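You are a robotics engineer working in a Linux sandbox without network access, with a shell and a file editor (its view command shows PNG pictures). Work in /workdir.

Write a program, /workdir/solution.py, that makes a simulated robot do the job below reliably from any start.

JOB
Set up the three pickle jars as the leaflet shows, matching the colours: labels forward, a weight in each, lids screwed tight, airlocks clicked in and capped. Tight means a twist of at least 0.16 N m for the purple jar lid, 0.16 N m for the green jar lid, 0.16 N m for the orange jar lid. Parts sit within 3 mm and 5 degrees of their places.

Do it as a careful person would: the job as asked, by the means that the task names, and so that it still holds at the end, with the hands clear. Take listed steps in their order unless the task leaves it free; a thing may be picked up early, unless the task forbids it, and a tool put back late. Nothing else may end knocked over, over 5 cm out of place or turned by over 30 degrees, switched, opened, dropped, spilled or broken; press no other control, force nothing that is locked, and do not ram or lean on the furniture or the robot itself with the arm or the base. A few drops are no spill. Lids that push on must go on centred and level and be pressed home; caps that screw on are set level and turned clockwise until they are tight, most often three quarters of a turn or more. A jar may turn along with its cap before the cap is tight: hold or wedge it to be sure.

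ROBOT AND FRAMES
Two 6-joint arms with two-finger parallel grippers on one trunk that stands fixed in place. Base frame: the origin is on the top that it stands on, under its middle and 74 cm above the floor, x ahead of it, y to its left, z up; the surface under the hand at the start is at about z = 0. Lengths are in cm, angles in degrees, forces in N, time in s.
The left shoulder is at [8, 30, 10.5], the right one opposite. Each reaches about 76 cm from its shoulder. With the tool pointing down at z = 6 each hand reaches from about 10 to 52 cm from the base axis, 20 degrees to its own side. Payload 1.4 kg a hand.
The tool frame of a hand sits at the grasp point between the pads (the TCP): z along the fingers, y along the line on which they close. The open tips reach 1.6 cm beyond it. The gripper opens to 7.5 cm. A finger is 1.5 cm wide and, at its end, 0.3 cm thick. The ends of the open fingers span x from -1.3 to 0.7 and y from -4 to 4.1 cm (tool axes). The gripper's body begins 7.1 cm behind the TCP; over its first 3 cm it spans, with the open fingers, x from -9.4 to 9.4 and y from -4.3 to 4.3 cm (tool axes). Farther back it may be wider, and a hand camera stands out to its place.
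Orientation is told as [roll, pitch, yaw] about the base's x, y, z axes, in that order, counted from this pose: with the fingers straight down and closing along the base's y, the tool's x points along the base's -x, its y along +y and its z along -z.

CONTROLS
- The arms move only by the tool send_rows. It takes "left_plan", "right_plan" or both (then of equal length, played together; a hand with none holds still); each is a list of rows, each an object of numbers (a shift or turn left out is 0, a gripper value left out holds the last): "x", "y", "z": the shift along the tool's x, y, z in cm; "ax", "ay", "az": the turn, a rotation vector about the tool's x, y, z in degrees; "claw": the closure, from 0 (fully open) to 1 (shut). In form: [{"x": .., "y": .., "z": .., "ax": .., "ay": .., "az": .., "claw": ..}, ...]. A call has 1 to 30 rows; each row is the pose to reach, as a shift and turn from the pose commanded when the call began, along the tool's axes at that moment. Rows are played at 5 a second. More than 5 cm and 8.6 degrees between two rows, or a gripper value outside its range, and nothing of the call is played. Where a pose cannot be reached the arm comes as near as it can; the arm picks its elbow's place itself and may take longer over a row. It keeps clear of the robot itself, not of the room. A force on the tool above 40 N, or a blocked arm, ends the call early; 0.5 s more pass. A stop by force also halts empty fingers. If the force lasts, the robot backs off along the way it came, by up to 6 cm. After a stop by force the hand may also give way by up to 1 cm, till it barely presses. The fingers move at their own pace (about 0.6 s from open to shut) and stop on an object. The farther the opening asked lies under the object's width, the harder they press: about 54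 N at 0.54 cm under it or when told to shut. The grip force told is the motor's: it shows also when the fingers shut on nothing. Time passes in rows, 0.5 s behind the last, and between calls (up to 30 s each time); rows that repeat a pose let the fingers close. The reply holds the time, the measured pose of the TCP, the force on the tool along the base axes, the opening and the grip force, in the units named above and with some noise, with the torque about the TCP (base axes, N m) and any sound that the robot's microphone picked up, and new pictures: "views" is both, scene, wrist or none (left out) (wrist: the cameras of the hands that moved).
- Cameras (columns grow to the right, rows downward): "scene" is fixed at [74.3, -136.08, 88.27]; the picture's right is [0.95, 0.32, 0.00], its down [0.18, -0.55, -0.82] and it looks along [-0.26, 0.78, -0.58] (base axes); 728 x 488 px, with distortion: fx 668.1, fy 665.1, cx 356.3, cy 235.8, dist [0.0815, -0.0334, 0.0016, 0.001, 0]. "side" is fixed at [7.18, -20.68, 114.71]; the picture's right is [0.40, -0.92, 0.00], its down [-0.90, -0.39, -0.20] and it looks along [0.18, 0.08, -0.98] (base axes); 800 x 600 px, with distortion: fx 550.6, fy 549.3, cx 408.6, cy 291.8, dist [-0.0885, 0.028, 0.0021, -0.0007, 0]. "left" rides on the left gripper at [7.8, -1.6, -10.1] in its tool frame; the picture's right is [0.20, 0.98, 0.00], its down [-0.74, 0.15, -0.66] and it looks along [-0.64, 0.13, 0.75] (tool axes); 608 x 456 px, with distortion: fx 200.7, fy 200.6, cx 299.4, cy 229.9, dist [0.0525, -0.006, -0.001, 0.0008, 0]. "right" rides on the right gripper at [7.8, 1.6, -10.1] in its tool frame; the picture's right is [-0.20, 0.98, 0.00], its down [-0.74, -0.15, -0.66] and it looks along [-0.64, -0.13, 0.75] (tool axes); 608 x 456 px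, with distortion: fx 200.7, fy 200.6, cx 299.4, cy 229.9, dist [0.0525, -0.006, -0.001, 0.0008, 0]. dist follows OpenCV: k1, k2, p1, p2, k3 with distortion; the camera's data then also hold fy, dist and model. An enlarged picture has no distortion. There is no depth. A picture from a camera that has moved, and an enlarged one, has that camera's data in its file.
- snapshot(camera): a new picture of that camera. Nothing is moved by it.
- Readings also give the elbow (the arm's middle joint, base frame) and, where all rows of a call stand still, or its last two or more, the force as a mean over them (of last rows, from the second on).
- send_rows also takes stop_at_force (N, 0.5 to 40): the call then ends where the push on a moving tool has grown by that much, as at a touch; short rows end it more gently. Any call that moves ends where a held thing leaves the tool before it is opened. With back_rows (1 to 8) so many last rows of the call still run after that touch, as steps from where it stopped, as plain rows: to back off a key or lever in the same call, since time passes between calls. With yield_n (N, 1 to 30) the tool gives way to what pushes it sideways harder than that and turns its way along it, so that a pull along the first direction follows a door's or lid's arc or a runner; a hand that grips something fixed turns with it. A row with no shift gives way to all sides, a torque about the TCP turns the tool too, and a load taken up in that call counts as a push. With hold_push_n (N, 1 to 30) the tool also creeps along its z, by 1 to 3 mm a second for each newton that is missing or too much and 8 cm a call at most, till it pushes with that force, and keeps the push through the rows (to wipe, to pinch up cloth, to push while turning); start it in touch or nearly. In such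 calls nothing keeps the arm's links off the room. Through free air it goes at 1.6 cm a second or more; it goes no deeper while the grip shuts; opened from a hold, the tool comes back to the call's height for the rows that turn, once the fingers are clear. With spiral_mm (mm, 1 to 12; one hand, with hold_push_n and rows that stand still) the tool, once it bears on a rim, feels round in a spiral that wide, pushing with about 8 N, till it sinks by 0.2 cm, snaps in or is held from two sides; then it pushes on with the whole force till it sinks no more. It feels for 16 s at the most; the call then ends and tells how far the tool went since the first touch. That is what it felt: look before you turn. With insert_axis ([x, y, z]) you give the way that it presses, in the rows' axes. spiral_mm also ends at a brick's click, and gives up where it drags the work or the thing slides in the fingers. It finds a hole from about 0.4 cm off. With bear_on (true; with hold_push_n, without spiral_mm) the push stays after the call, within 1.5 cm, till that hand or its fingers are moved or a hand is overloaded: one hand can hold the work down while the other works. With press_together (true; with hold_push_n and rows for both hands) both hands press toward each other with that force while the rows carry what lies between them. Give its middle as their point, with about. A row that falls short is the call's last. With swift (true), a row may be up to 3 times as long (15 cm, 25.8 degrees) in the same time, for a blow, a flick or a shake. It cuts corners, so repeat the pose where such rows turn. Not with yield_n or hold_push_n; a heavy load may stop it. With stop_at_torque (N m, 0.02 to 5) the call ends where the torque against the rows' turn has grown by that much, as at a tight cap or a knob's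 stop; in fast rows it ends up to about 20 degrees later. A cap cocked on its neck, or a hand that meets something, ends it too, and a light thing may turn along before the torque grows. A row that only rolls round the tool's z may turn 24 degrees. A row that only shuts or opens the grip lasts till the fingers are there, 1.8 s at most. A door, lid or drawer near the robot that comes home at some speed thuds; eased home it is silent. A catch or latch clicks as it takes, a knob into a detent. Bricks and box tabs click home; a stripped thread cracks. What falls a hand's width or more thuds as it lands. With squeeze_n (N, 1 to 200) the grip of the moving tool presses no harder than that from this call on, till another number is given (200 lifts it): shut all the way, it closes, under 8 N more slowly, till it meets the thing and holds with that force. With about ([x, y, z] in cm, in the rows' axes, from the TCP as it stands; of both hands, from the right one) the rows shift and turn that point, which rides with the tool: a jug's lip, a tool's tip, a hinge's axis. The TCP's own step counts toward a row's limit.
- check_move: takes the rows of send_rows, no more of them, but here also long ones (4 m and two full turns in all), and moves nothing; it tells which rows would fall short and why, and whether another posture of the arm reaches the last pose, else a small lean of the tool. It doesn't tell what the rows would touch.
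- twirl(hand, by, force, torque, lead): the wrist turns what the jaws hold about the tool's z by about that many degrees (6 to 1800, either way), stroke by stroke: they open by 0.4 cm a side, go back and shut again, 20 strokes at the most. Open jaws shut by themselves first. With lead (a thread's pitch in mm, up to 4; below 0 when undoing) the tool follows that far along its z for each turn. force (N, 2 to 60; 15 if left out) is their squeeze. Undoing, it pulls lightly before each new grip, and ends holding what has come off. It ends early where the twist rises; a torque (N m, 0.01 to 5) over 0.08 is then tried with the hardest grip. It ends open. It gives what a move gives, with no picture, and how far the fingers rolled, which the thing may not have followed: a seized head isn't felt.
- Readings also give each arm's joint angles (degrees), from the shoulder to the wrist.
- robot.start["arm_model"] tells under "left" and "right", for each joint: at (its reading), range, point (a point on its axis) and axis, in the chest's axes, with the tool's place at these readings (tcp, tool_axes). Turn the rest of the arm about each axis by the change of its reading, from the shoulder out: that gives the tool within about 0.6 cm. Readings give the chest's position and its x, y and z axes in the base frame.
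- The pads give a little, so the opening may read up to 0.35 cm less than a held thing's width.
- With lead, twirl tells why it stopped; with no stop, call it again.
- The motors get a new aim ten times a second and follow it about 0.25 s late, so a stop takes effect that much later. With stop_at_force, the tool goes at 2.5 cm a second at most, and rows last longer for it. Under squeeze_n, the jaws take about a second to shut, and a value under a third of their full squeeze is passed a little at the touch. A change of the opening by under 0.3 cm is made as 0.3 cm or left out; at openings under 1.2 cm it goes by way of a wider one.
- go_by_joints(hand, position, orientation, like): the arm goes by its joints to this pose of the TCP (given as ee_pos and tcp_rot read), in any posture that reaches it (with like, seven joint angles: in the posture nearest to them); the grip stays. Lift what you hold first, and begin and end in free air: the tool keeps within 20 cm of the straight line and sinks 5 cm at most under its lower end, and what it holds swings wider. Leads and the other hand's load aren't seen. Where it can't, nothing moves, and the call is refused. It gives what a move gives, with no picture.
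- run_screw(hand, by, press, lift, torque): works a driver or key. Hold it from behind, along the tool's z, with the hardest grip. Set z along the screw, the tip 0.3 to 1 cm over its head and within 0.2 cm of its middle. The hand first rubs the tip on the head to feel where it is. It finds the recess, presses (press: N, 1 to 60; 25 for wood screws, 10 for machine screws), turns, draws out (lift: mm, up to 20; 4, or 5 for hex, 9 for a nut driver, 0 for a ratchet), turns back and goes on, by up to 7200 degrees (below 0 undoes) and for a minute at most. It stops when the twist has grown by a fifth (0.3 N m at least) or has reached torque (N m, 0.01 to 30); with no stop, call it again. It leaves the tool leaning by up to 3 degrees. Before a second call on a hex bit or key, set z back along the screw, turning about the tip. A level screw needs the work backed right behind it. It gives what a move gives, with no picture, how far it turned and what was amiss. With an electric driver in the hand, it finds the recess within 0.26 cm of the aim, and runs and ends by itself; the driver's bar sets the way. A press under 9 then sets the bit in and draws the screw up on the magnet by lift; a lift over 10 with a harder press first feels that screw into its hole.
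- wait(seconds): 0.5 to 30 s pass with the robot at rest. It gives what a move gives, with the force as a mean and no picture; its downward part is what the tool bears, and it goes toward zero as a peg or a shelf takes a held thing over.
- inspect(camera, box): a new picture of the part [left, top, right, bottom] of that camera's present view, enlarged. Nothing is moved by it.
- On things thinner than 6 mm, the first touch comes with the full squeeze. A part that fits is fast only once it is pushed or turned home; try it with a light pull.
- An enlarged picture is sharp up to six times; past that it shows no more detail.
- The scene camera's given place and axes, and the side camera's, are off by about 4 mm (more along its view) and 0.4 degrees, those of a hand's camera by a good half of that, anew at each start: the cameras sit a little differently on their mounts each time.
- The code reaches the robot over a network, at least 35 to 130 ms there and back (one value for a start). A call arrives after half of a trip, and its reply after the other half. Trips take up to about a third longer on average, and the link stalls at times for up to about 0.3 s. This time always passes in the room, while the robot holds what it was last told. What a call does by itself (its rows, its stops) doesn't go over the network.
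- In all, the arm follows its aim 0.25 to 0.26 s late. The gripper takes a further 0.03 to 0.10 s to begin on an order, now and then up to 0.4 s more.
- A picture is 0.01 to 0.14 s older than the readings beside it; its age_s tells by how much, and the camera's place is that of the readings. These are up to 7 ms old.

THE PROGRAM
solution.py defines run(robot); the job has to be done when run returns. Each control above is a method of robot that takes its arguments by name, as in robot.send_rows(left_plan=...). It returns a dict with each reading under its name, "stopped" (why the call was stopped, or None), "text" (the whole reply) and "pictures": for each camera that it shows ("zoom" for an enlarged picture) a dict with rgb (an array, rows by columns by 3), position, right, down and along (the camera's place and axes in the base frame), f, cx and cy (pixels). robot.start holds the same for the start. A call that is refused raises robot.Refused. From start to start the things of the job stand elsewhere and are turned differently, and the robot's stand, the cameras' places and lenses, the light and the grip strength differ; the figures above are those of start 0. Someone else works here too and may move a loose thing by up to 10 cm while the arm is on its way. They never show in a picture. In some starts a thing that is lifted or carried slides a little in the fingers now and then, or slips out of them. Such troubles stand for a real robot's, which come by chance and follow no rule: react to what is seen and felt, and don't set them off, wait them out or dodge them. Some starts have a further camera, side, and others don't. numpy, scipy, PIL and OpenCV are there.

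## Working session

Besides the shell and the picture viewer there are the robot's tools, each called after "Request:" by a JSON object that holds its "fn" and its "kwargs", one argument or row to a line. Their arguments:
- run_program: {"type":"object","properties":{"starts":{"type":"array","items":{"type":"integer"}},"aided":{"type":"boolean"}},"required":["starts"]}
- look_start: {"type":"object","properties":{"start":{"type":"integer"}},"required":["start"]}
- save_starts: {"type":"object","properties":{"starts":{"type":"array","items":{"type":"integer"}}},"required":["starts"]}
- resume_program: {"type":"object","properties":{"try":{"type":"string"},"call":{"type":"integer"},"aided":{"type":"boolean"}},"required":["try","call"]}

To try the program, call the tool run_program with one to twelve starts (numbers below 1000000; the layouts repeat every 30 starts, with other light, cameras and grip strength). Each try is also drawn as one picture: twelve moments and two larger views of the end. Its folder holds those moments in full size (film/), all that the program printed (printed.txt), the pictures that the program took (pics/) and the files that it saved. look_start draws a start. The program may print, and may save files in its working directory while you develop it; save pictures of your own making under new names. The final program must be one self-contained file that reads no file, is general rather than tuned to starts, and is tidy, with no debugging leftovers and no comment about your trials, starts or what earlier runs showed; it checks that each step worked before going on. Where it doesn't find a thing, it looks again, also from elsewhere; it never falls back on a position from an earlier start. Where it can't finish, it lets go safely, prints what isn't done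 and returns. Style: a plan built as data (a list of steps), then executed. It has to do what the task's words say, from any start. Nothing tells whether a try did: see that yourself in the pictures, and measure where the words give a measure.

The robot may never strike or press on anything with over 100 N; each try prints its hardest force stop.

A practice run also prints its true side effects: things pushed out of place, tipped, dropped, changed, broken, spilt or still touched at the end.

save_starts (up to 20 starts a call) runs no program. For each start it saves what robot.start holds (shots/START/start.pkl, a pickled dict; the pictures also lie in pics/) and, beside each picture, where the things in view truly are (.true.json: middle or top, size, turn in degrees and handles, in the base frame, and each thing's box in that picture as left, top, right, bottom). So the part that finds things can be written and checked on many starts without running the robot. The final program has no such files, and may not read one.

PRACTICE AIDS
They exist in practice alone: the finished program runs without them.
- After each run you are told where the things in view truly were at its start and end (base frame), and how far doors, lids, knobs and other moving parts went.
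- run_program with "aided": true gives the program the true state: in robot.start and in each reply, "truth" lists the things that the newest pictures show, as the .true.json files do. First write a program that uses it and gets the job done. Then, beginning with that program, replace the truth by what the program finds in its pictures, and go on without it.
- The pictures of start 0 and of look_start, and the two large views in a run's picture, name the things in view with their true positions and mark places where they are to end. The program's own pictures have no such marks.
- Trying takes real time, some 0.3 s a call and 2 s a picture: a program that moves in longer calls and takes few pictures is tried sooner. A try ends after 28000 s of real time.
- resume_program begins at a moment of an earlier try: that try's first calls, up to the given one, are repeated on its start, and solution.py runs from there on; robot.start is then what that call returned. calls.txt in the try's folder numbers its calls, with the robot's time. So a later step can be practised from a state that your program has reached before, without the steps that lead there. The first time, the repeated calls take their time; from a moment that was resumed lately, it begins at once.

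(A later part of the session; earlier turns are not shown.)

```bash
cd /workdir && cat src/k_job.py
```

```text
# ---------------------------------------------------------------- the job

# How each part is set on its seat: how high over it the hand stops, the push that follows, and how high it then rests.
SETTING = {'jar': (0.5, 3, 0), 'weight': (0.4, 1.5, 0), 'lid': (1.1, 3, 0.8), 'airlock': (0.25, 0, 0.15), 'cap': (0.15, 3, 0)}
TWIST = 0.3  # N m; well over the 0.16 that count as tight
THREAD = 700  # about how far a lid turns from resting on its thread to tight
ATTEMPTS = 8
BACKED_OFF = frame(-3.5 * Z)


class Job(Handler):
    def entries(self, thing, colour):
        """The poses from which a part goes into its seat."""
        return likenesses(thing, moved(self.seat(thing.kind, colour), (thing.shape.entry + 0.5) * Z))

    def order(self):
        """The pockets, beginning with the one that the others would stand in front of."""
        return sorted(COLOURS, key=lambda colour: -min(norm(place(self.seat('jar', colour)) - base) for base in BASES.values()))

    def in_its_turn(self, thing, colour):
        """The other things as they will stand when a part's turn comes."""
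        turns = list(itertools.product(PARTS, self.order()))
        before = turns[:turns.index((thing.kind, colour))]
        return ([Thing(kind, pocket, self.seat(kind, pocket), pocket) for kind, pocket in before]
                + [other for other in self.besides(thing) if (other.kind, other.colour) not in before
                   and other.kind not in ('stand', *PARTS[:PARTS.index(thing.kind)])] + self.homes)

    def lay_out(self):
        """Fetch the parts that would be hard to reach once the jars stand in the rack."""
        for thing in sorted((thing for thing in self.things if thing.kind in PARTS and thing.loose),
                            key=lambda thing: min(norm(thing.middle - base) for base in BASES.values())):
            colour = thing.colour or self.order()[-1]
            solids = self.among(self.in_its_turn(thing, colour))
            if taking_cost(thing, solids) < 5:
                continue
            rests = self.rests(thing, self.besides(thing))
            parking = {arm: grasp_costs(arm, thing, rests.reshape(-1, 4, 4), solids[arm]) for arm in solids}
            ending = {arm: grasp_costs(arm, thing, self.entries(thing, colour), solids[arm]) + blindness(thing) for arm in solids}
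            self.shift(thing, rests.reshape(-1, 4, 4), onward_costs(thing, rests, parking, ending))

    def aim(self, arm, kind, colour):
        """A seat as the arm has to aim at it from here, and how surely: 2 by the lid under it, 1 by the rack, else 0."""
        rack = self.sight_rack(arm)
        seat = self.seat(kind, colour) if rack is None else rack @ frame([self.pockets[colour], 0, SHAPES[kind].seat])
        if kind in ('airlock', 'cap'):
            lid = self.measure(arm, self.fitted('lid', colour), 0.4)
            if lid is not None and lean(lid) < 3:
                off = place(lid) + (SHAPES[kind].seat - SHAPES['lid'].seat) * Z - place(seat)
                if norm(off) < 0.8:
                    return moved(seat, off), 2
        return seat, int(rack is not None)

    def line_up(self, arm, colour, entry):
        """Bring the load close over its seat, turned like the entry pose. Returns the seat as the arm has to aim at it."""
        thing = arm.held
        turn = bearing(entry[:3, 0]) - bearing(self.seat(thing.kind, colour)[:3, 0])
        aims = []
        for tolerance in (0.15, 0.1):
            aims.insert(0, self.aim(arm, thing.kind, colour))
            seat = swung(max(aims, key=lambda aim: aim[1])[0], turn)
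            self.lower(arm, seat, thing.shape.entry + 0.6, tolerance)
            self.measure_held(arm)
        if thing.labels.argmax():
            raise Trouble(f'the label of the {thing} is not in front')
        self.lower(arm, seat, thing.shape.entry + 0.3, 0.07)
        return seat

    def sink(self, arm, seat):
        """Lower the load into its seat. False if it has come down on the rim."""
        height, push, rest = SETTING[arm.held.kind]
        with contextlib.suppress(Trouble):
            self.lower(arm, seat, height, 0.2)
            if push:
                arm.press(push)
        arm.check_load()
        return place(arm.load)[2] - place(seat)[2] < (rest + arm.held.shape.entry) / 2

    def put_in(self, kind, colour):
        """Set a part on its seat, unless it is there."""
        if self.fitted(kind, colour):
            return
        parts = [thing for thing in self.find(kind) if thing.loose and thing.colour in (None, colour)]
        thing = min(parts, key=lambda thing: taking_cost(thing, self.among(self.besides(thing))))
        arm = self.bring(thing, self.entries(thing, colour), blindness(thing)).arm
        entry = self.carry(arm, self.entries(thing, colour), 1.5)
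        snaps = arm.snaps
        for _ in range(4):
            seat = self.line_up(arm, colour, entry)
            if self.sink(arm, seat):
                break
            arm.withdraw(1.5 * Z)
            self.measure_held(arm)
        else:
            raise Trouble(f'the {thing} does not go in')
        self.let_go(arm)
        rest = SETTING[kind][2] * Z
        thing.pose, thing.pocket, thing.clicked = moved(self.seat(kind, colour), rest), colour, arm.snaps > snaps
        self.confirm(arm, thing, moved(seat, rest))

    def confirm(self, arm, thing, expected):
        """Check that a part that has been let go stands at its place."""
        seen = self.measure(arm, thing, 0.5)
        for turn in (0, 50, -50):
            if seen is None:
                self.face(arm, thing.middle, 8, bearing(thing.middle - BASES[arm.hand]) + turn)
                seen, expected = self.measure(arm, thing, 0.5), thing.pose
        if seen is None:
            self.lose(thing)
        off = place(seen) - place(expected)
        if norm(off[:2]) > 0.45 or abs(off[2]) > 0.6 or lean(seen) > 7:
            thing.pose, thing.pocket = seen, None
            raise Trouble(f'the {thing} does not sit right')

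    def reach_over(self, thing, choices, extras, opening):
        """Go over a fitted part with the easiest of some tool poses. Returns the arm, that pose, and where the part is seen."""
        solids, both = self.among(self.besides(thing)), np.stack([choices, choices @ BACKED_OFF], 1)
        costs = {arm: extras + hardship(arm, both, opening, solids[arm]) @ [1, 0.3] + 3 * (not arm.calibrated) for arm in solids}
        arm = min(costs, key=lambda arm: costs[arm].min())
        if not np.isfinite(costs[arm].min()):
            raise Trouble(f'the {thing} is out of reach')
        tool = choices[costs[arm].argmin()]
        self.engage(arm)
        arm.set_opening(opening)
        self.travel(arm, tool @ BACKED_OFF)
        seen = self.measure(arm, thing, 0.5)
        if seen is None:
            arm.shunned.append(tool)
            self.lose(thing)
        return arm, tool, seen

    def stroke(self, arm, lid, point):
        """The tool poses of the longest clockwise turn about a point on the lid."""
        azimuths = bearing(point - BASES[arm.hand]) + np.arange(60, -61, -5)
        strokes = []
        for tilt in (20, 25, 15, 30, 35, 40, 45):
            tools = frame(point) @ facing(azimuths, tilt) @ frame(-Z)
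            easy = hardship(arm, tools, FULLY_OPEN, self.solids(arm, self.besides(lid))) < 3
            strokes += [tools[list(run)] for fine, run in itertools.groupby(range(len(tools)), easy.__getitem__) if fine]
        longest = max(strokes, key=lambda tools: min(len(tools), 19), default=())
        if len(longest) < 5:
            raise Trouble(f'there is no room to turn the {lid}')
        return longest

    def screw_lid(self, colour):
        """Turn the lid stroke by stroke until it resists twice at the start of a stroke."""
        self.put_in('lid', colour)
        lid = self.fitted('lid', colour)
        azimuths, tilts = grid(AZIMUTHS, (20, 30, 40)).T
        grip = lid.shape.grip_z * Z
        arm, _, seen = self.reach_over(lid, frame(place(lid.pose) + grip) @ facing(azimuths, tilts) @ frame(-Z), tilts / 20, FULLY_OPEN)
        point, first, stops = place(seen) + grip, lid.turned, 0
        tools = self.stroke(arm, lid, point)
        self.travel(arm, within_limits(arm, tools[0] @ BACKED_OFF))
        while stops < 2:
            if lid.turned > first + 2 * THREAD:
                raise Trouble(f'the {lid} does not get tight')
            sunk = SETTING['lid'][2] * (min(lid.turned, THREAD) - min(first, THREAD)) / THREAD
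            arm.settle(moved(tools[0], -sunk * Z), 0.15)
            arm.grip(lid, 30)
            start = arm.tool
            turns = turned(start, np.outer(-5 * np.arange(1, len(tools)), Z), point)
            stopped = arm.follow(turns, stop_at_torque=TWIST, **arm.pushing(3))
            angle = norm(between(start, arm.tool)[3:])
            lid.turned += angle
            stops = stops + 1 if 'torque' in (stopped or '') and angle < 20 else 0
            arm.set_opening(7.2)
            if stops < 2:
                arm.follow(np.array([*turns[:int(angle / 5)][::-1], start]))
        arm.withdraw(RISE['lid'] * Z)
        lid.pose = self.seat('lid', colour)
        self.confirm(arm, lid, self.aim(arm, 'lid', colour)[0])

    def click_airlock(self, colour):
        """Set the airlock into its grommet, take it anew from above and press it home."""
        self.put_in('airlock', colour)
        airlock = self.fitted('airlock', colour)
        if airlock.clicked:
            return
        azimuths, tilts = grid(AZIMUTHS, (10, 20, 30, 40)).T
        choices = frame(place(airlock.pose) + 5.6 * Z) @ facing(azimuths, tilts) @ frame(-Z)
        opening = airlock.shape.grip_width + PLAY['airlock']
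        arm, tool, seen = self.reach_over(airlock, choices, np.abs(tilts - 15) / 15, opening)
        arm.settle(moved(tool, place(seen @ frame(5.6 * Z)) - place(airlock.pose) - 5.6 * Z), 0.1)
        arm.grip(airlock, 200)
        snaps = arm.snaps
        arm.bear_down(32)
        airlock.clicked = arm.snaps > snaps
        arm.set_opening(opening)
        arm.withdraw(3 * Z)
        if not airlock.clicked:
            raise Trouble(f'the {airlock} has not clicked')
        airlock.pose = self.seat('airlock', colour)

    def put_stand_back(self):
        """Put the airlock stand back, if it has been set aside or pushed."""
        for stand, home in zip(self.find('stand'), self.homes):
            change = between(home.pose, stand.pose)
            if norm(change[:3]) > 3 or norm(change[3:]) > 18:
                self.shift(stand, home.pose[None])

    def check_stand(self):
        """Look at the airlock stand anew, and put it back if need be."""
        self.clear_hands()
        for stand in self.find('stand'):
            if all(self.measure(camera, stand) is None for camera in self.cameras):
                self.things.remove(stand)
        if self.homes and not any(self.seek_large('stand', eyes) for eyes in self.poses_to_search_from()):
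            raise Trouble('the airlock stand is not in sight')
        self.put_stand_back()

    def empty_hands(self):
        """Set down, straight below, whatever is still held."""
        for arm in self.arms.values():
            if arm.held:
                arm.move(moved(arm.tool, -place(arm.tool)[2] * Z), 0.5, stop_at_force=GENTLE)
                self.let_go(arm)

    def clear_hands(self):
        for arm in self.arms.values():
            self.park(arm)

    def plan(self):
        """The steps of the job, each as what it is to do and a call that does it."""
        per_jar = [('stand the {} jar in its pocket, label forward', functools.partial(self.put_in, 'jar')),
                   ('put a weight in the {} jar', functools.partial(self.put_in, 'weight')),
                   ('screw the {} lid on', self.screw_lid),
                   ('click the {} airlock in', self.click_airlock),
                   ('cap the {} airlock', functools.partial(self.put_in, 'cap'))]
        return [('bring the parts within reach', self.lay_out),
                ('put the airlock stand back', self.put_stand_back),
                *((text.format(colour), functools.partial(action, colour)) for text, action in per_jar for colour in self.order()),
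                ('see that the airlock stand is at its place', self.check_stand),
                ('take the hands away', self.clear_hands)]

    def attempt(self, action):
        """Do a step, anew after any trouble. Returns the last trouble if it stays undone."""
        trouble = None
        for _ in range(ATTEMPTS):
            try:
                if trouble:
                    self.recover()
                if self.arms['right'].calibrated and (trouble or self.missing()):
                    self.search()
                    self.set_upright()
                return action()
            except (Trouble, self.robot.Refused) as error:
                if isinstance(trouble, NotFound) and isinstance(error, NotFound):
                    return error
                trouble = error
        return trouble

    def execute(self, steps):
        """Do the steps in their order. True if all are done."""
        for index, (_, action) in enumerate(steps):
            trouble = self.attempt(action)
            if trouble:
                self.give_up()
                print(f'Stopped, because {trouble}. Not done:', *(text for text, _ in steps[index:]), sep='\n- ')
                return False
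        return True

    def give_up(self):
        for action in (self.recover, self.put_stand_back, self.empty_hands, self.clear_hands):
            with contextlib.suppress(Trouble, self.robot.Refused):
                action()


def run(robot):
    job = Job(robot)
    looking = [('find the rack', job.survey), ("read the rack's labels", job.read_rack)]
    if job.execute(looking) and job.execute(job.plan()):
        print('The three jars are set up.')
    else:
        print('The job is not finished.')
```

```bash
cd /workdir/dev && bash build.sh && (OMP_NUM_THREADS=1 nohup python mockjob.py > /tmp/mockall.txt 2>&1 &) ; cd /workdir && cat src/a_geometry.py src/b_robot.py src/c_things.py
```

```text
"""Set up three pickle jars in their rack: jars, weights, lids, airlocks, caps.

Lengths are in cm and angles in degrees. A pose is a 4 x 4 matrix in the base
frame; most functions also take stacks of poses.
"""
import collections
import contextlib
import functools
import itertools
import math
from dataclasses import dataclass, field

import cv2
import numpy as np
from scipy.spatial import ConvexHull
from scipy.spatial.transform import Rotation

X, Y, Z = np.eye(3)


class Trouble(Exception):
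    """A step did not go as it should; the text says how."""


class NotFound(Trouble):
    """A whole search has not turned up all the parts."""


class Askew(Trouble):
    """The arm cannot make up for the way its load sits in the fingers."""


# ---------------------------------------------------------------- geometry

def norm(vector):
    return np.linalg.norm(vector, axis=-1)


def unit(vector):
    return vector / np.maximum(norm(vector), 1e-9)[..., None]


def ramp(value, zero, one):
    return np.clip((value - zero) / (one - zero), 0, 1)


def grid(*axes):
    """All combinations of the axes' values, one to a row."""
    return np.stack(np.meshgrid(*axes, indexing='ij'), -1).reshape(-1, len(axes)).astype(float)


def frame(position=(0, 0, 0), turn=(0, 0, 0)):
    """The pose with this position and rotation vector."""
    position, turn = np.broadcast_arrays(np.asarray(position, float), np.asarray(turn, float))
    pose = np.zeros(turn.shape[:-1] + (4, 4))
    matrix = Rotation.from_rotvec(np.radians(turn).reshape(-1, 3)).as_matrix()
    pose[..., :3, :3] = matrix.reshape(turn.shape + (3,))
    pose[..., :3, 3] = position
    pose[..., 3, 3] = 1
    return pose


def spin(axis, angle):
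    return frame(turn=np.multiply.outer(angle, axis))


def place(pose):
    return pose[..., :3, 3]


def turn_of(pose):
    turn = Rotation.from_matrix(pose[..., :3, :3].reshape(-1, 3, 3)).as_rotvec(degrees=True)
    return turn.reshape(pose.shape[:-2] + (3,))


def between(start, end):
    """Shift and turn from one pose to another, in the first one's axes."""
    step = np.linalg.inv(start) @ end
    return np.concatenate([place(step), turn_of(step)], -1)


def apply(pose, points):
    return points @ np.swapaxes(pose[..., :3, :3], -1, -2) + place(pose)[..., None, :]


def to_local(pose, points):
    return (points - place(pose)) @ pose[:3, :3]


def moved(pose, shift):
    return frame(shift) @ pose


def turned(pose, turn, about):
    """The pose turned by a rotation vector of the base frame about a point."""
    return frame(about, turn) @ frame(-np.asarray(about)) @ pose


def swung(pose, angles):
    """The pose turned about the vertical through its origin."""
    return turned(pose, np.multiply.outer(angles, Z), place(pose))


def lean(pose):
    """The angle between the pose's z and the vertical."""
    return np.degrees(np.arccos(np.clip(pose[..., 2, 2], -1, 1)))


def righting(pose):
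    """The smallest turn that makes the pose's z vertical."""
    return unit(np.cross(pose[..., :3, 2], Z)) * lean(pose)[..., None]


def bearing(vector):
    return np.degrees(np.arctan2(vector[..., 1], vector[..., 0]))


def wrapped(angle):
    return (angle + 180) % 360 - 180


def line(start, end, step=1.5, turn_step=5):
    """Poses along the straight way from start (left out) to end."""
    way = between(start, end)
    count = max(1, math.ceil(max(norm(way[:3]) / step, norm(way[3:]) / turn_step)))
    part = np.arange(1, count + 1)[:, None] / count
    return start @ frame(part * way[:3], part * way[3:])


@dataclass
class Solid:
    """An obstacle: a box whose edges along z are rounded, at most to a cylinder."""
    pose: np.ndarray
    half: np.ndarray
    rounding: float = 0.0

    def at(self, pose):
        return Solid(pose @ self.pose, self.half, self.rounding)

    def distance(self, points):
        out = np.abs(to_local(self.pose, points)) - self.half
        side = norm(np.maximum(out[..., :2] + self.rounding, 0)) - self.rounding
        return np.hypot(np.maximum(side, 0), np.maximum(out[..., 2], 0))

    def points(self):
        """Points all over its walls."""
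        around = np.linspace(0, 2 * np.pi, 16, endpoint=False) + np.pi / 16
        ways = np.c_[np.cos(around), np.sin(around)]
        rim = np.sign(ways) * (self.half[:2] - self.rounding) + self.rounding * ways
        levels = np.linspace(-self.half[2], self.half[2], 2 + int(self.half[2]))
        return apply(self.pose, np.vstack([np.c_[rim, np.full(16, z)] for z in levels]))


def block(half_x, half_y, low, high, rounding=0.0):
    return Solid(frame([0, 0, (low + high) / 2]), np.array([half_x, half_y, (high - low) / 2]), rounding)


def drum(radius, low, high):
    return block(radius, radius, low, high, radius)


def clearance(balls, solids, enough=4.0):
    """The least gap between each set of balls (x, y, z, radius) and the solids."""
    flat = balls.reshape(-1, 4)
    gap = np.full(len(flat), float(enough))
    low, high = (flat[:, :3] - flat[:, 3:]).T.copy(), (flat[:, :3] + flat[:, 3:]).T.copy()
    for solid in solids:
        middle, size = place(solid.pose), np.abs(solid.pose[:3, :3]) @ solid.half + enough
        near = np.flatnonzero((low[0] < middle[0] + size[0]) & (high[0] > middle[0] - size[0])
                              & (low[1] < middle[1] + size[1]) & (high[1] > middle[1] - size[1])
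                              & (low[2] < middle[2] + size[2]))
        if len(near):
            gap[near] = np.minimum(gap[near], solid.distance(flat[near, :3]) - flat[near, 3])
    return gap.reshape(balls.shape[:-1]).min(-1)


# ---------------------------------------------------------------- the robot's build

SHOULDER, UPPER_ARM, FOREARM, WRIST, HAND, TCP_OFFSET, ELBOW_BEND = 2.0, 26.4, 25.22, 7.4, 16.62, 4.4, 13.78
BASES = {'left': np.array([6, 30, 10.5]), 'right': np.array([6, -30, 10.5])}
JOINT_LOW = np.array([-148, -40, ELBOW_BEND + 15, -88, -80, -118])  # a straighter elbow makes the arm sway
JOINT_HIGH = np.array([148, 118, 175, 88, 80, 118])
JOINT_GIVE = np.array([0.15, 0.15, 0.2, 4.8, 4.4, 4.4])  # degrees per N m
FULLY_OPEN = 7.5
FINGERS_DOWN = spin(Y, 180)

# Balls (x, y, z, radius) that cover upper arm, forearm and wrist, each in its link's frame.
LINK_BALLS = [np.array([(0, 0, z, 4.5) for z in (16, 21)] + [(0, 0, UPPER_ARM, 5.5)]),
              np.array([(0, 0, z, 3.8) for z in (6, 11, 16, 21, FOREARM)]),
              np.array([(-4, 0, 3, 3.6), (-6, 0, WRIST, 3.7), (-2, 0, WRIST, 3.6)])]
# The same for the gripper's motor, rails, camera stalk and camera, in the tool frame.
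BODY_BALLS = np.array([(-4.4, 0, z, 3.2) for z in (-11, -14, -17)] + [(-8.4, 0, -10.3, 2.0)]
                      + [(x, y, -8.2, 1.1) for x in (-8.9, -6, -3.2, -0.4) for y in (-3.5, -1.2, 1.2, 3.5)]
                      + [(x, 0, -12, 1.0) for x in (0, 2, 4, 6)])
CAMERA_BALLS = {'left': (8.6, -1.7, -11, 1.7), 'right': (8.6, 1.7, -11, 1.7)}
# Cuts through a finger: z, the x of its sloped edge, its thickness. Its straight edge is at x = 0.7.
FINGER_CUTS = np.array([(1.6, -0.75, 0.3), (0.6, -1.7, 0.4), (-0.4, -2.6, 0.55), (-1.4, -3.5, 0.65),
                        (-2.6, -4.6, 1.1), (-3.8, -5.7, 1.6), (-4.8, -7.8, 2.0), (-5.9, -9.8, 2.4),
                        (-7.2, -9.8, 2.4)])


def facing(azimuth, tilt, roll=0):
    """The tool's orientation with level pads and the fingers tilted from straight down toward an azimuth."""
    return spin(Z, azimuth) @ spin(-Y, tilt) @ FINGERS_DOWN @ spin(Z, roll)


def links(hand, joints):
    """The poses of upper arm, forearm, wrist and tool."""
    q = np.moveaxis(joints, -1, 0)[..., None]
    upper = frame(BASES[hand], q[0] * Z) @ frame(SHOULDER * X, q[1] * Y)
    fore = upper @ frame(UPPER_ARM * Z, (q[2] - ELBOW_BEND) * Y)
    wrist = fore @ frame(FOREARM * Z, (q[3] + ELBOW_BEND) * Y)
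    tool = wrist @ frame(WRIST * Z, q[4] * X) @ spin(Z, q[5][..., 0]) @ frame([TCP_OFFSET, 0, HAND])
    return upper, fore, wrist, tool


def forward(hand, joints):
    return links(hand, joints)[-1]


def backward(hand, tool, straightest=ELBOW_BEND):
    """The joint angles for a tool pose; a pose that is too far is drawn in toward the shoulder."""
    centre = place(tool) - tool[..., :3, :3] @ [TCP_OFFSET, 0, HAND] - BASES[hand]
    heading = bearing(centre)
    axes = spin(-Z, heading) @ tool
    side = np.arcsin(np.clip(-axes[..., 1, 2], -1, 1))
    pitch = np.arctan2(axes[..., 0, 2], axes[..., 2, 2]) % (2 * np.pi)
    roll = np.arctan2(axes[..., 1, 0], axes[..., 1, 1])
    out = norm(centre[..., :2]) - SHOULDER - WRIST * np.sin(pitch)
    up = centre[..., 2] - WRIST * np.cos(pitch)
    stretch = (out ** 2 + up ** 2 - UPPER_ARM ** 2 - FOREARM ** 2) / (2 * UPPER_ARM * FOREARM)
    bend = np.arccos(np.clip(stretch, -1, math.cos(math.radians(straightest - ELBOW_BEND))))
    shoulder = np.arctan2(out, up) - np.arctan2(FOREARM * np.sin(bend), UPPER_ARM + FOREARM * np.cos(bend))
    joints = np.degrees(np.stack([np.radians(heading), shoulder, bend, pitch - shoulder - bend, side, roll], -1))
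    return joints + [0, 0, ELBOW_BEND, -ELBOW_BEND, 0, 0]


def strained(hand, joints, force):
    """The pose to command so that the soft joints stay where they are while the fingertips exert a force."""
    tips = place(forward(hand, joints + np.vstack([np.zeros(6), 1e-3 * np.eye(6)])) @ frame(Z))
    levers = (tips[1:] - tips[0]) / math.radians(1e-3) / 100
    return forward(hand, joints + JOINT_GIVE * (levers @ force))


def finger_points(opening):
    """Points on the two fingers, in the tool frame."""
    one = np.array([(x, opening / 2 + y, z) for z, edge, thick in FINGER_CUTS
                    for x, y in ((0.7, 0), (0.7, thick), (edge, 0), (edge, thick), (edge / 2, thick))])
    return one, one * [1, -1, 1]


def hand_balls(hand, opening):
    fingers = np.vstack(finger_points(opening))
    return np.vstack([np.c_[fingers, np.zeros(len(fingers))], BODY_BALLS, CAMERA_BALLS[hand]])


def carried(pose, balls):
    points = apply(pose, balls[:, :3])
    return np.concatenate([points, np.broadcast_to(balls[:, 3:], points.shape[:-1] + (1,))], -1)


def arm_balls(hand, joints):
    return np.concatenate([carried(*pair) for pair in zip(links(hand, joints), LINK_BALLS)], -2)


# The camera pole, and the arms' pedestals with their plates.
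ROBOT_SOLIDS = [drum(4.8, 0, 6), drum(3.2, 0, 90)] + [
    solid.at(frame(base * [1, 1, 0])) for base in BASES.values() for solid in (drum(5.2, 0, 14), block(3.8, 10.2, 0, 1.2))]


def joint_errors(joints, errors):
    """How far the joints truly stand from their readings: an offset each, and a sag under the arm's weight."""
    q = np.radians(np.moveaxis(joints, -1, 0))
    pitch = q[1] + q[2] + q[3]
    hand = np.sin(pitch) * (0.6 + 0.4 * np.cos(q[4]))
    elbow = np.sin(q[1] + q[2] - math.radians(ELBOW_BEND)) + 0.3 * hand
    none = np.zeros_like(pitch)
    loads = np.stack([none, np.sin(q[1]) + 0.6 * elbow - 1, elbow - 1, hand, np.cos(pitch) * np.sin(q[4]),
                      np.sin(pitch) * np.sin(q[5])], -1)
    return errors[..., :6] + errors[..., 6:12] * loads


# The spread of these errors, and of the shift and turn of the hand's camera on its mount.
ERROR_SPREAD = [0.7, 0.7, 0.9, 2.8, 2.8, 2.8] + [0.01, 0.5, 0.8, 1.2, 0.8, 0.6] + [0.28] * 3 + [0.25] * 3


# ---------------------------------------------------------------- the things

COLOURS = ('purple', 'green', 'orange')
PARTS = ('jar', 'weight', 'lid', 'airlock', 'cap')
ROUND = ('weight', 'lid', 'cap')
POCKETS = (-10.0, 0.0, 10.0)
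POCKET_FLOOR, RACK_TOP = 0.8, 2.5


def rings(*cuts):
    """Points on circles (radius, z) about the z axis."""
    around = np.linspace(0, 2 * np.pi, 48, endpoint=False)
    return np.vstack([np.c_[r * np.cos(around), r * np.sin(around), np.full(48, z)] for r, z in cuts])


def slab(xs, ys, zs):
    """Points along the long edges of a box."""
    return grid(np.linspace(*xs, 16), ys, zs)


def rounded_square(half, rounding, zs):
    return np.vstack([rings(*((rounding, z) for z in zs)) + corner
                      for corner in grid((-1, 1), (-1, 1), (0,)) * (half - rounding)])


@dataclass
class Shape:
    """A kind of thing. Its origin is the middle of its foot (an airlock's tip), with z up when it is fitted."""
    solids: list  # what it fills
    pieces: list  # convex pieces whose outlines show in a picture: (points, how the inside looks)
    middle: float = 0.0  # z of its middle
    grip_z: float = 0.0  # z at which the fingers take it
    grip_width: float = 0.0
    seat: float = 0.0  # z of its origin over the table when it is fitted
    entry: float = 0.0  # how far above its seat it begins to go in
    period: float = 1.0  # the least turn about z after which its outline is the same
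    tilts: tuple = (0,)  # the leans at which it can rest on the table, the usual one first


LABEL = grid((-1.85, 1.85), (-2.8,), (3.22, 4.96))  # the white field on a jar's front
FACES = spin(Z, np.arange(0, 360, 90))
BOARD = frame([0, -9.5, 0], [-29, 0, 0])
SHAPES = {
    'jar': Shape([block(2.8, 2.8, 0, 7.2, 0.5), drum(2.8, 0, 7.2), drum(2.55, 7.2, 9.4)],
                 [(rounded_square(2.6, 0.7, (0.3, 6.35)), 'pickles'), (rounded_square(2.8, 0.75, (0, 6.8)), 'glass'),
                  (rings((2.5, 7.6), (2.5, 9.4)), 'glass'), *((label, 'label') for label in apply(FACES, LABEL))],
                 4.0, 4.8, 5.6, POCKET_FLOOR, 1.7, period=90, tilts=(0, 90)),
    'weight': Shape([drum(1.9, 0, 0.9), drum(0.8, 0.9, 2.45)],
                    [(rings((1.75, 0), (1.9, 0.15), (1.9, 0.75), (1.75, 0.9)), 'pale'),
                     (rings((0.78, 2.0), (0.8, 2.2), (0.62, 2.45)), 'knob')],
                    1.0, 2.0, 1.6, 7.2, 3.0, tilts=(0, 127)),
    'lid': Shape([drum(2.95, 0, 1.8), drum(1.0, 1.8, 2.4)],
                 [(rings((2.94, 0), (2.95, 1.83)), 'paint'), (rings((2.95, 1.83)), 'top'),
                  (rings((0.99, 1.83), (0.97, 2.4)), 'dark'), (rings((2.62, 0)), 'cavity')],
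                 1.2, 1.35, 5.8, 8.8, 1.4, tilts=(0, 90, 180)),
    'airlock': Shape([drum(0.45, 0, 0.9), drum(0.9, 0.9, 1.7), drum(1.5, 1.7, 6.7)],
                     [(rings((0.28, 0), (0.42, 0.35), (0.42, 0.72)), 'plastic'), (rings((0.78, 0.9), (0.78, 1.5)), 'plastic'),
                      (rings((0.78, 1.5), (1.48, 2.3), (1.48, 3.1)), 'plastic'), (rings((0.8, 3.1), (0.8, 5.4)), 'plastic'),
                      (rings((1.48, 4.55), (1.48, 4.7)), 'thin plastic'), (rings((1.48, 3.1), (1.48, 6.7)), 'glass')],
                     3.35, 4.2, 2.96, 10.3, 0.9, tilts=(90,)),
    'cap': Shape([drum(1.9, 0, 1.6)],
                 [(rings((1.88, 0), (1.88, 1.5), (1.8, 1.6)), 'pale'), (rings((1.82, 1.58)), 'bright'),
                  (rings((1.6, 0)), 'cavity')], 0.8, 1.35, 3.76, 15.7, 1.3, tilts=(0, 90, 180)),
    'rack': Shape([block(15, 4.5, 0, RACK_TOP), block(17.5, 1.3, 0, 0.3), block(16.8, 0.5, 0, 0.5)],
                  [(slab((-15, 15), (side * 2.9, side * 4.5), (0, RACK_TOP)), 'wood') for side in (-1, 1)]
                  + [(slab((-14.8, 14.8), (-3, 3), (0, RACK_TOP)), 'wood')]
                  + [(slab((x - 3.08, x + 3.08), (-3.08, 3.08), (RACK_TOP,)), 'hollow') for x in POCKETS],
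                  1.2, period=180),
    'stand': Shape([block(9.5, 2.2, 0, 1.8), *(drum(2.2, 0, 1.8).at(frame(x * X)) for x in range(-6, 7, 3))],
                   [(slab((-9.5, 9.5), (-2.2, 2.2), (0, 1.8)), 'wood')], 0.9, 1.35, 4.4, period=180),
    'leaflet': Shape([Solid(BOARD @ frame([0, 5, 15]), np.array([21, 5, 15.5]))],
                     [(apply(BOARD, slab((-21, 21), (0,), (0, 30.4))), 'bright')], 13.0, period=360),
}


@dataclass(eq=False)
class Thing:
    kind: str
    colour: str
    pose: np.ndarray
    pocket: str = None  # the colour of the jar that it has been fitted to
    labels: np.ndarray = field(default_factory=lambda: np.zeros(4))  # the evidence for a label on each of a jar's faces
    turned: float = 0.0  # how far a lid has been screwed on
    clicked: bool = False

    def __str__(self):
        return f'{self.colour or ""} {self.kind}'.strip()

    @property
    def shape(self):
        return SHAPES[self.kind]

    @property
    def middle(self):
        return place(self.pose) + self.shape.middle * self.pose[:3, 2]

    @property
    def loose(self):
        return self.kind in (*PARTS, 'stand') and not self.pocket

    @property
    def upset(self):
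        return self.kind != 'airlock' and lean(self.pose) > 60

    def solids(self, pose=None):
        return [solid.at(self.pose if pose is None else pose) for solid in self.shape.solids]

    def points(self, pose=None):
        return np.vstack([solid.points() for solid in self.solids(pose)])


def stance(kind, tilt):
    """The pose of a thing that leans so on the table, with its middle over the origin."""
    shape = SHAPES[kind]
    pose = spin(Y, -tilt) @ frame(-shape.middle * Z)
    return moved(pose, -min(apply(pose, points)[:, 2].min() for points, _ in shape.pieces) * Z)


def solids_of(things):
    return [solid for thing in things for solid in thing.solids()]
```

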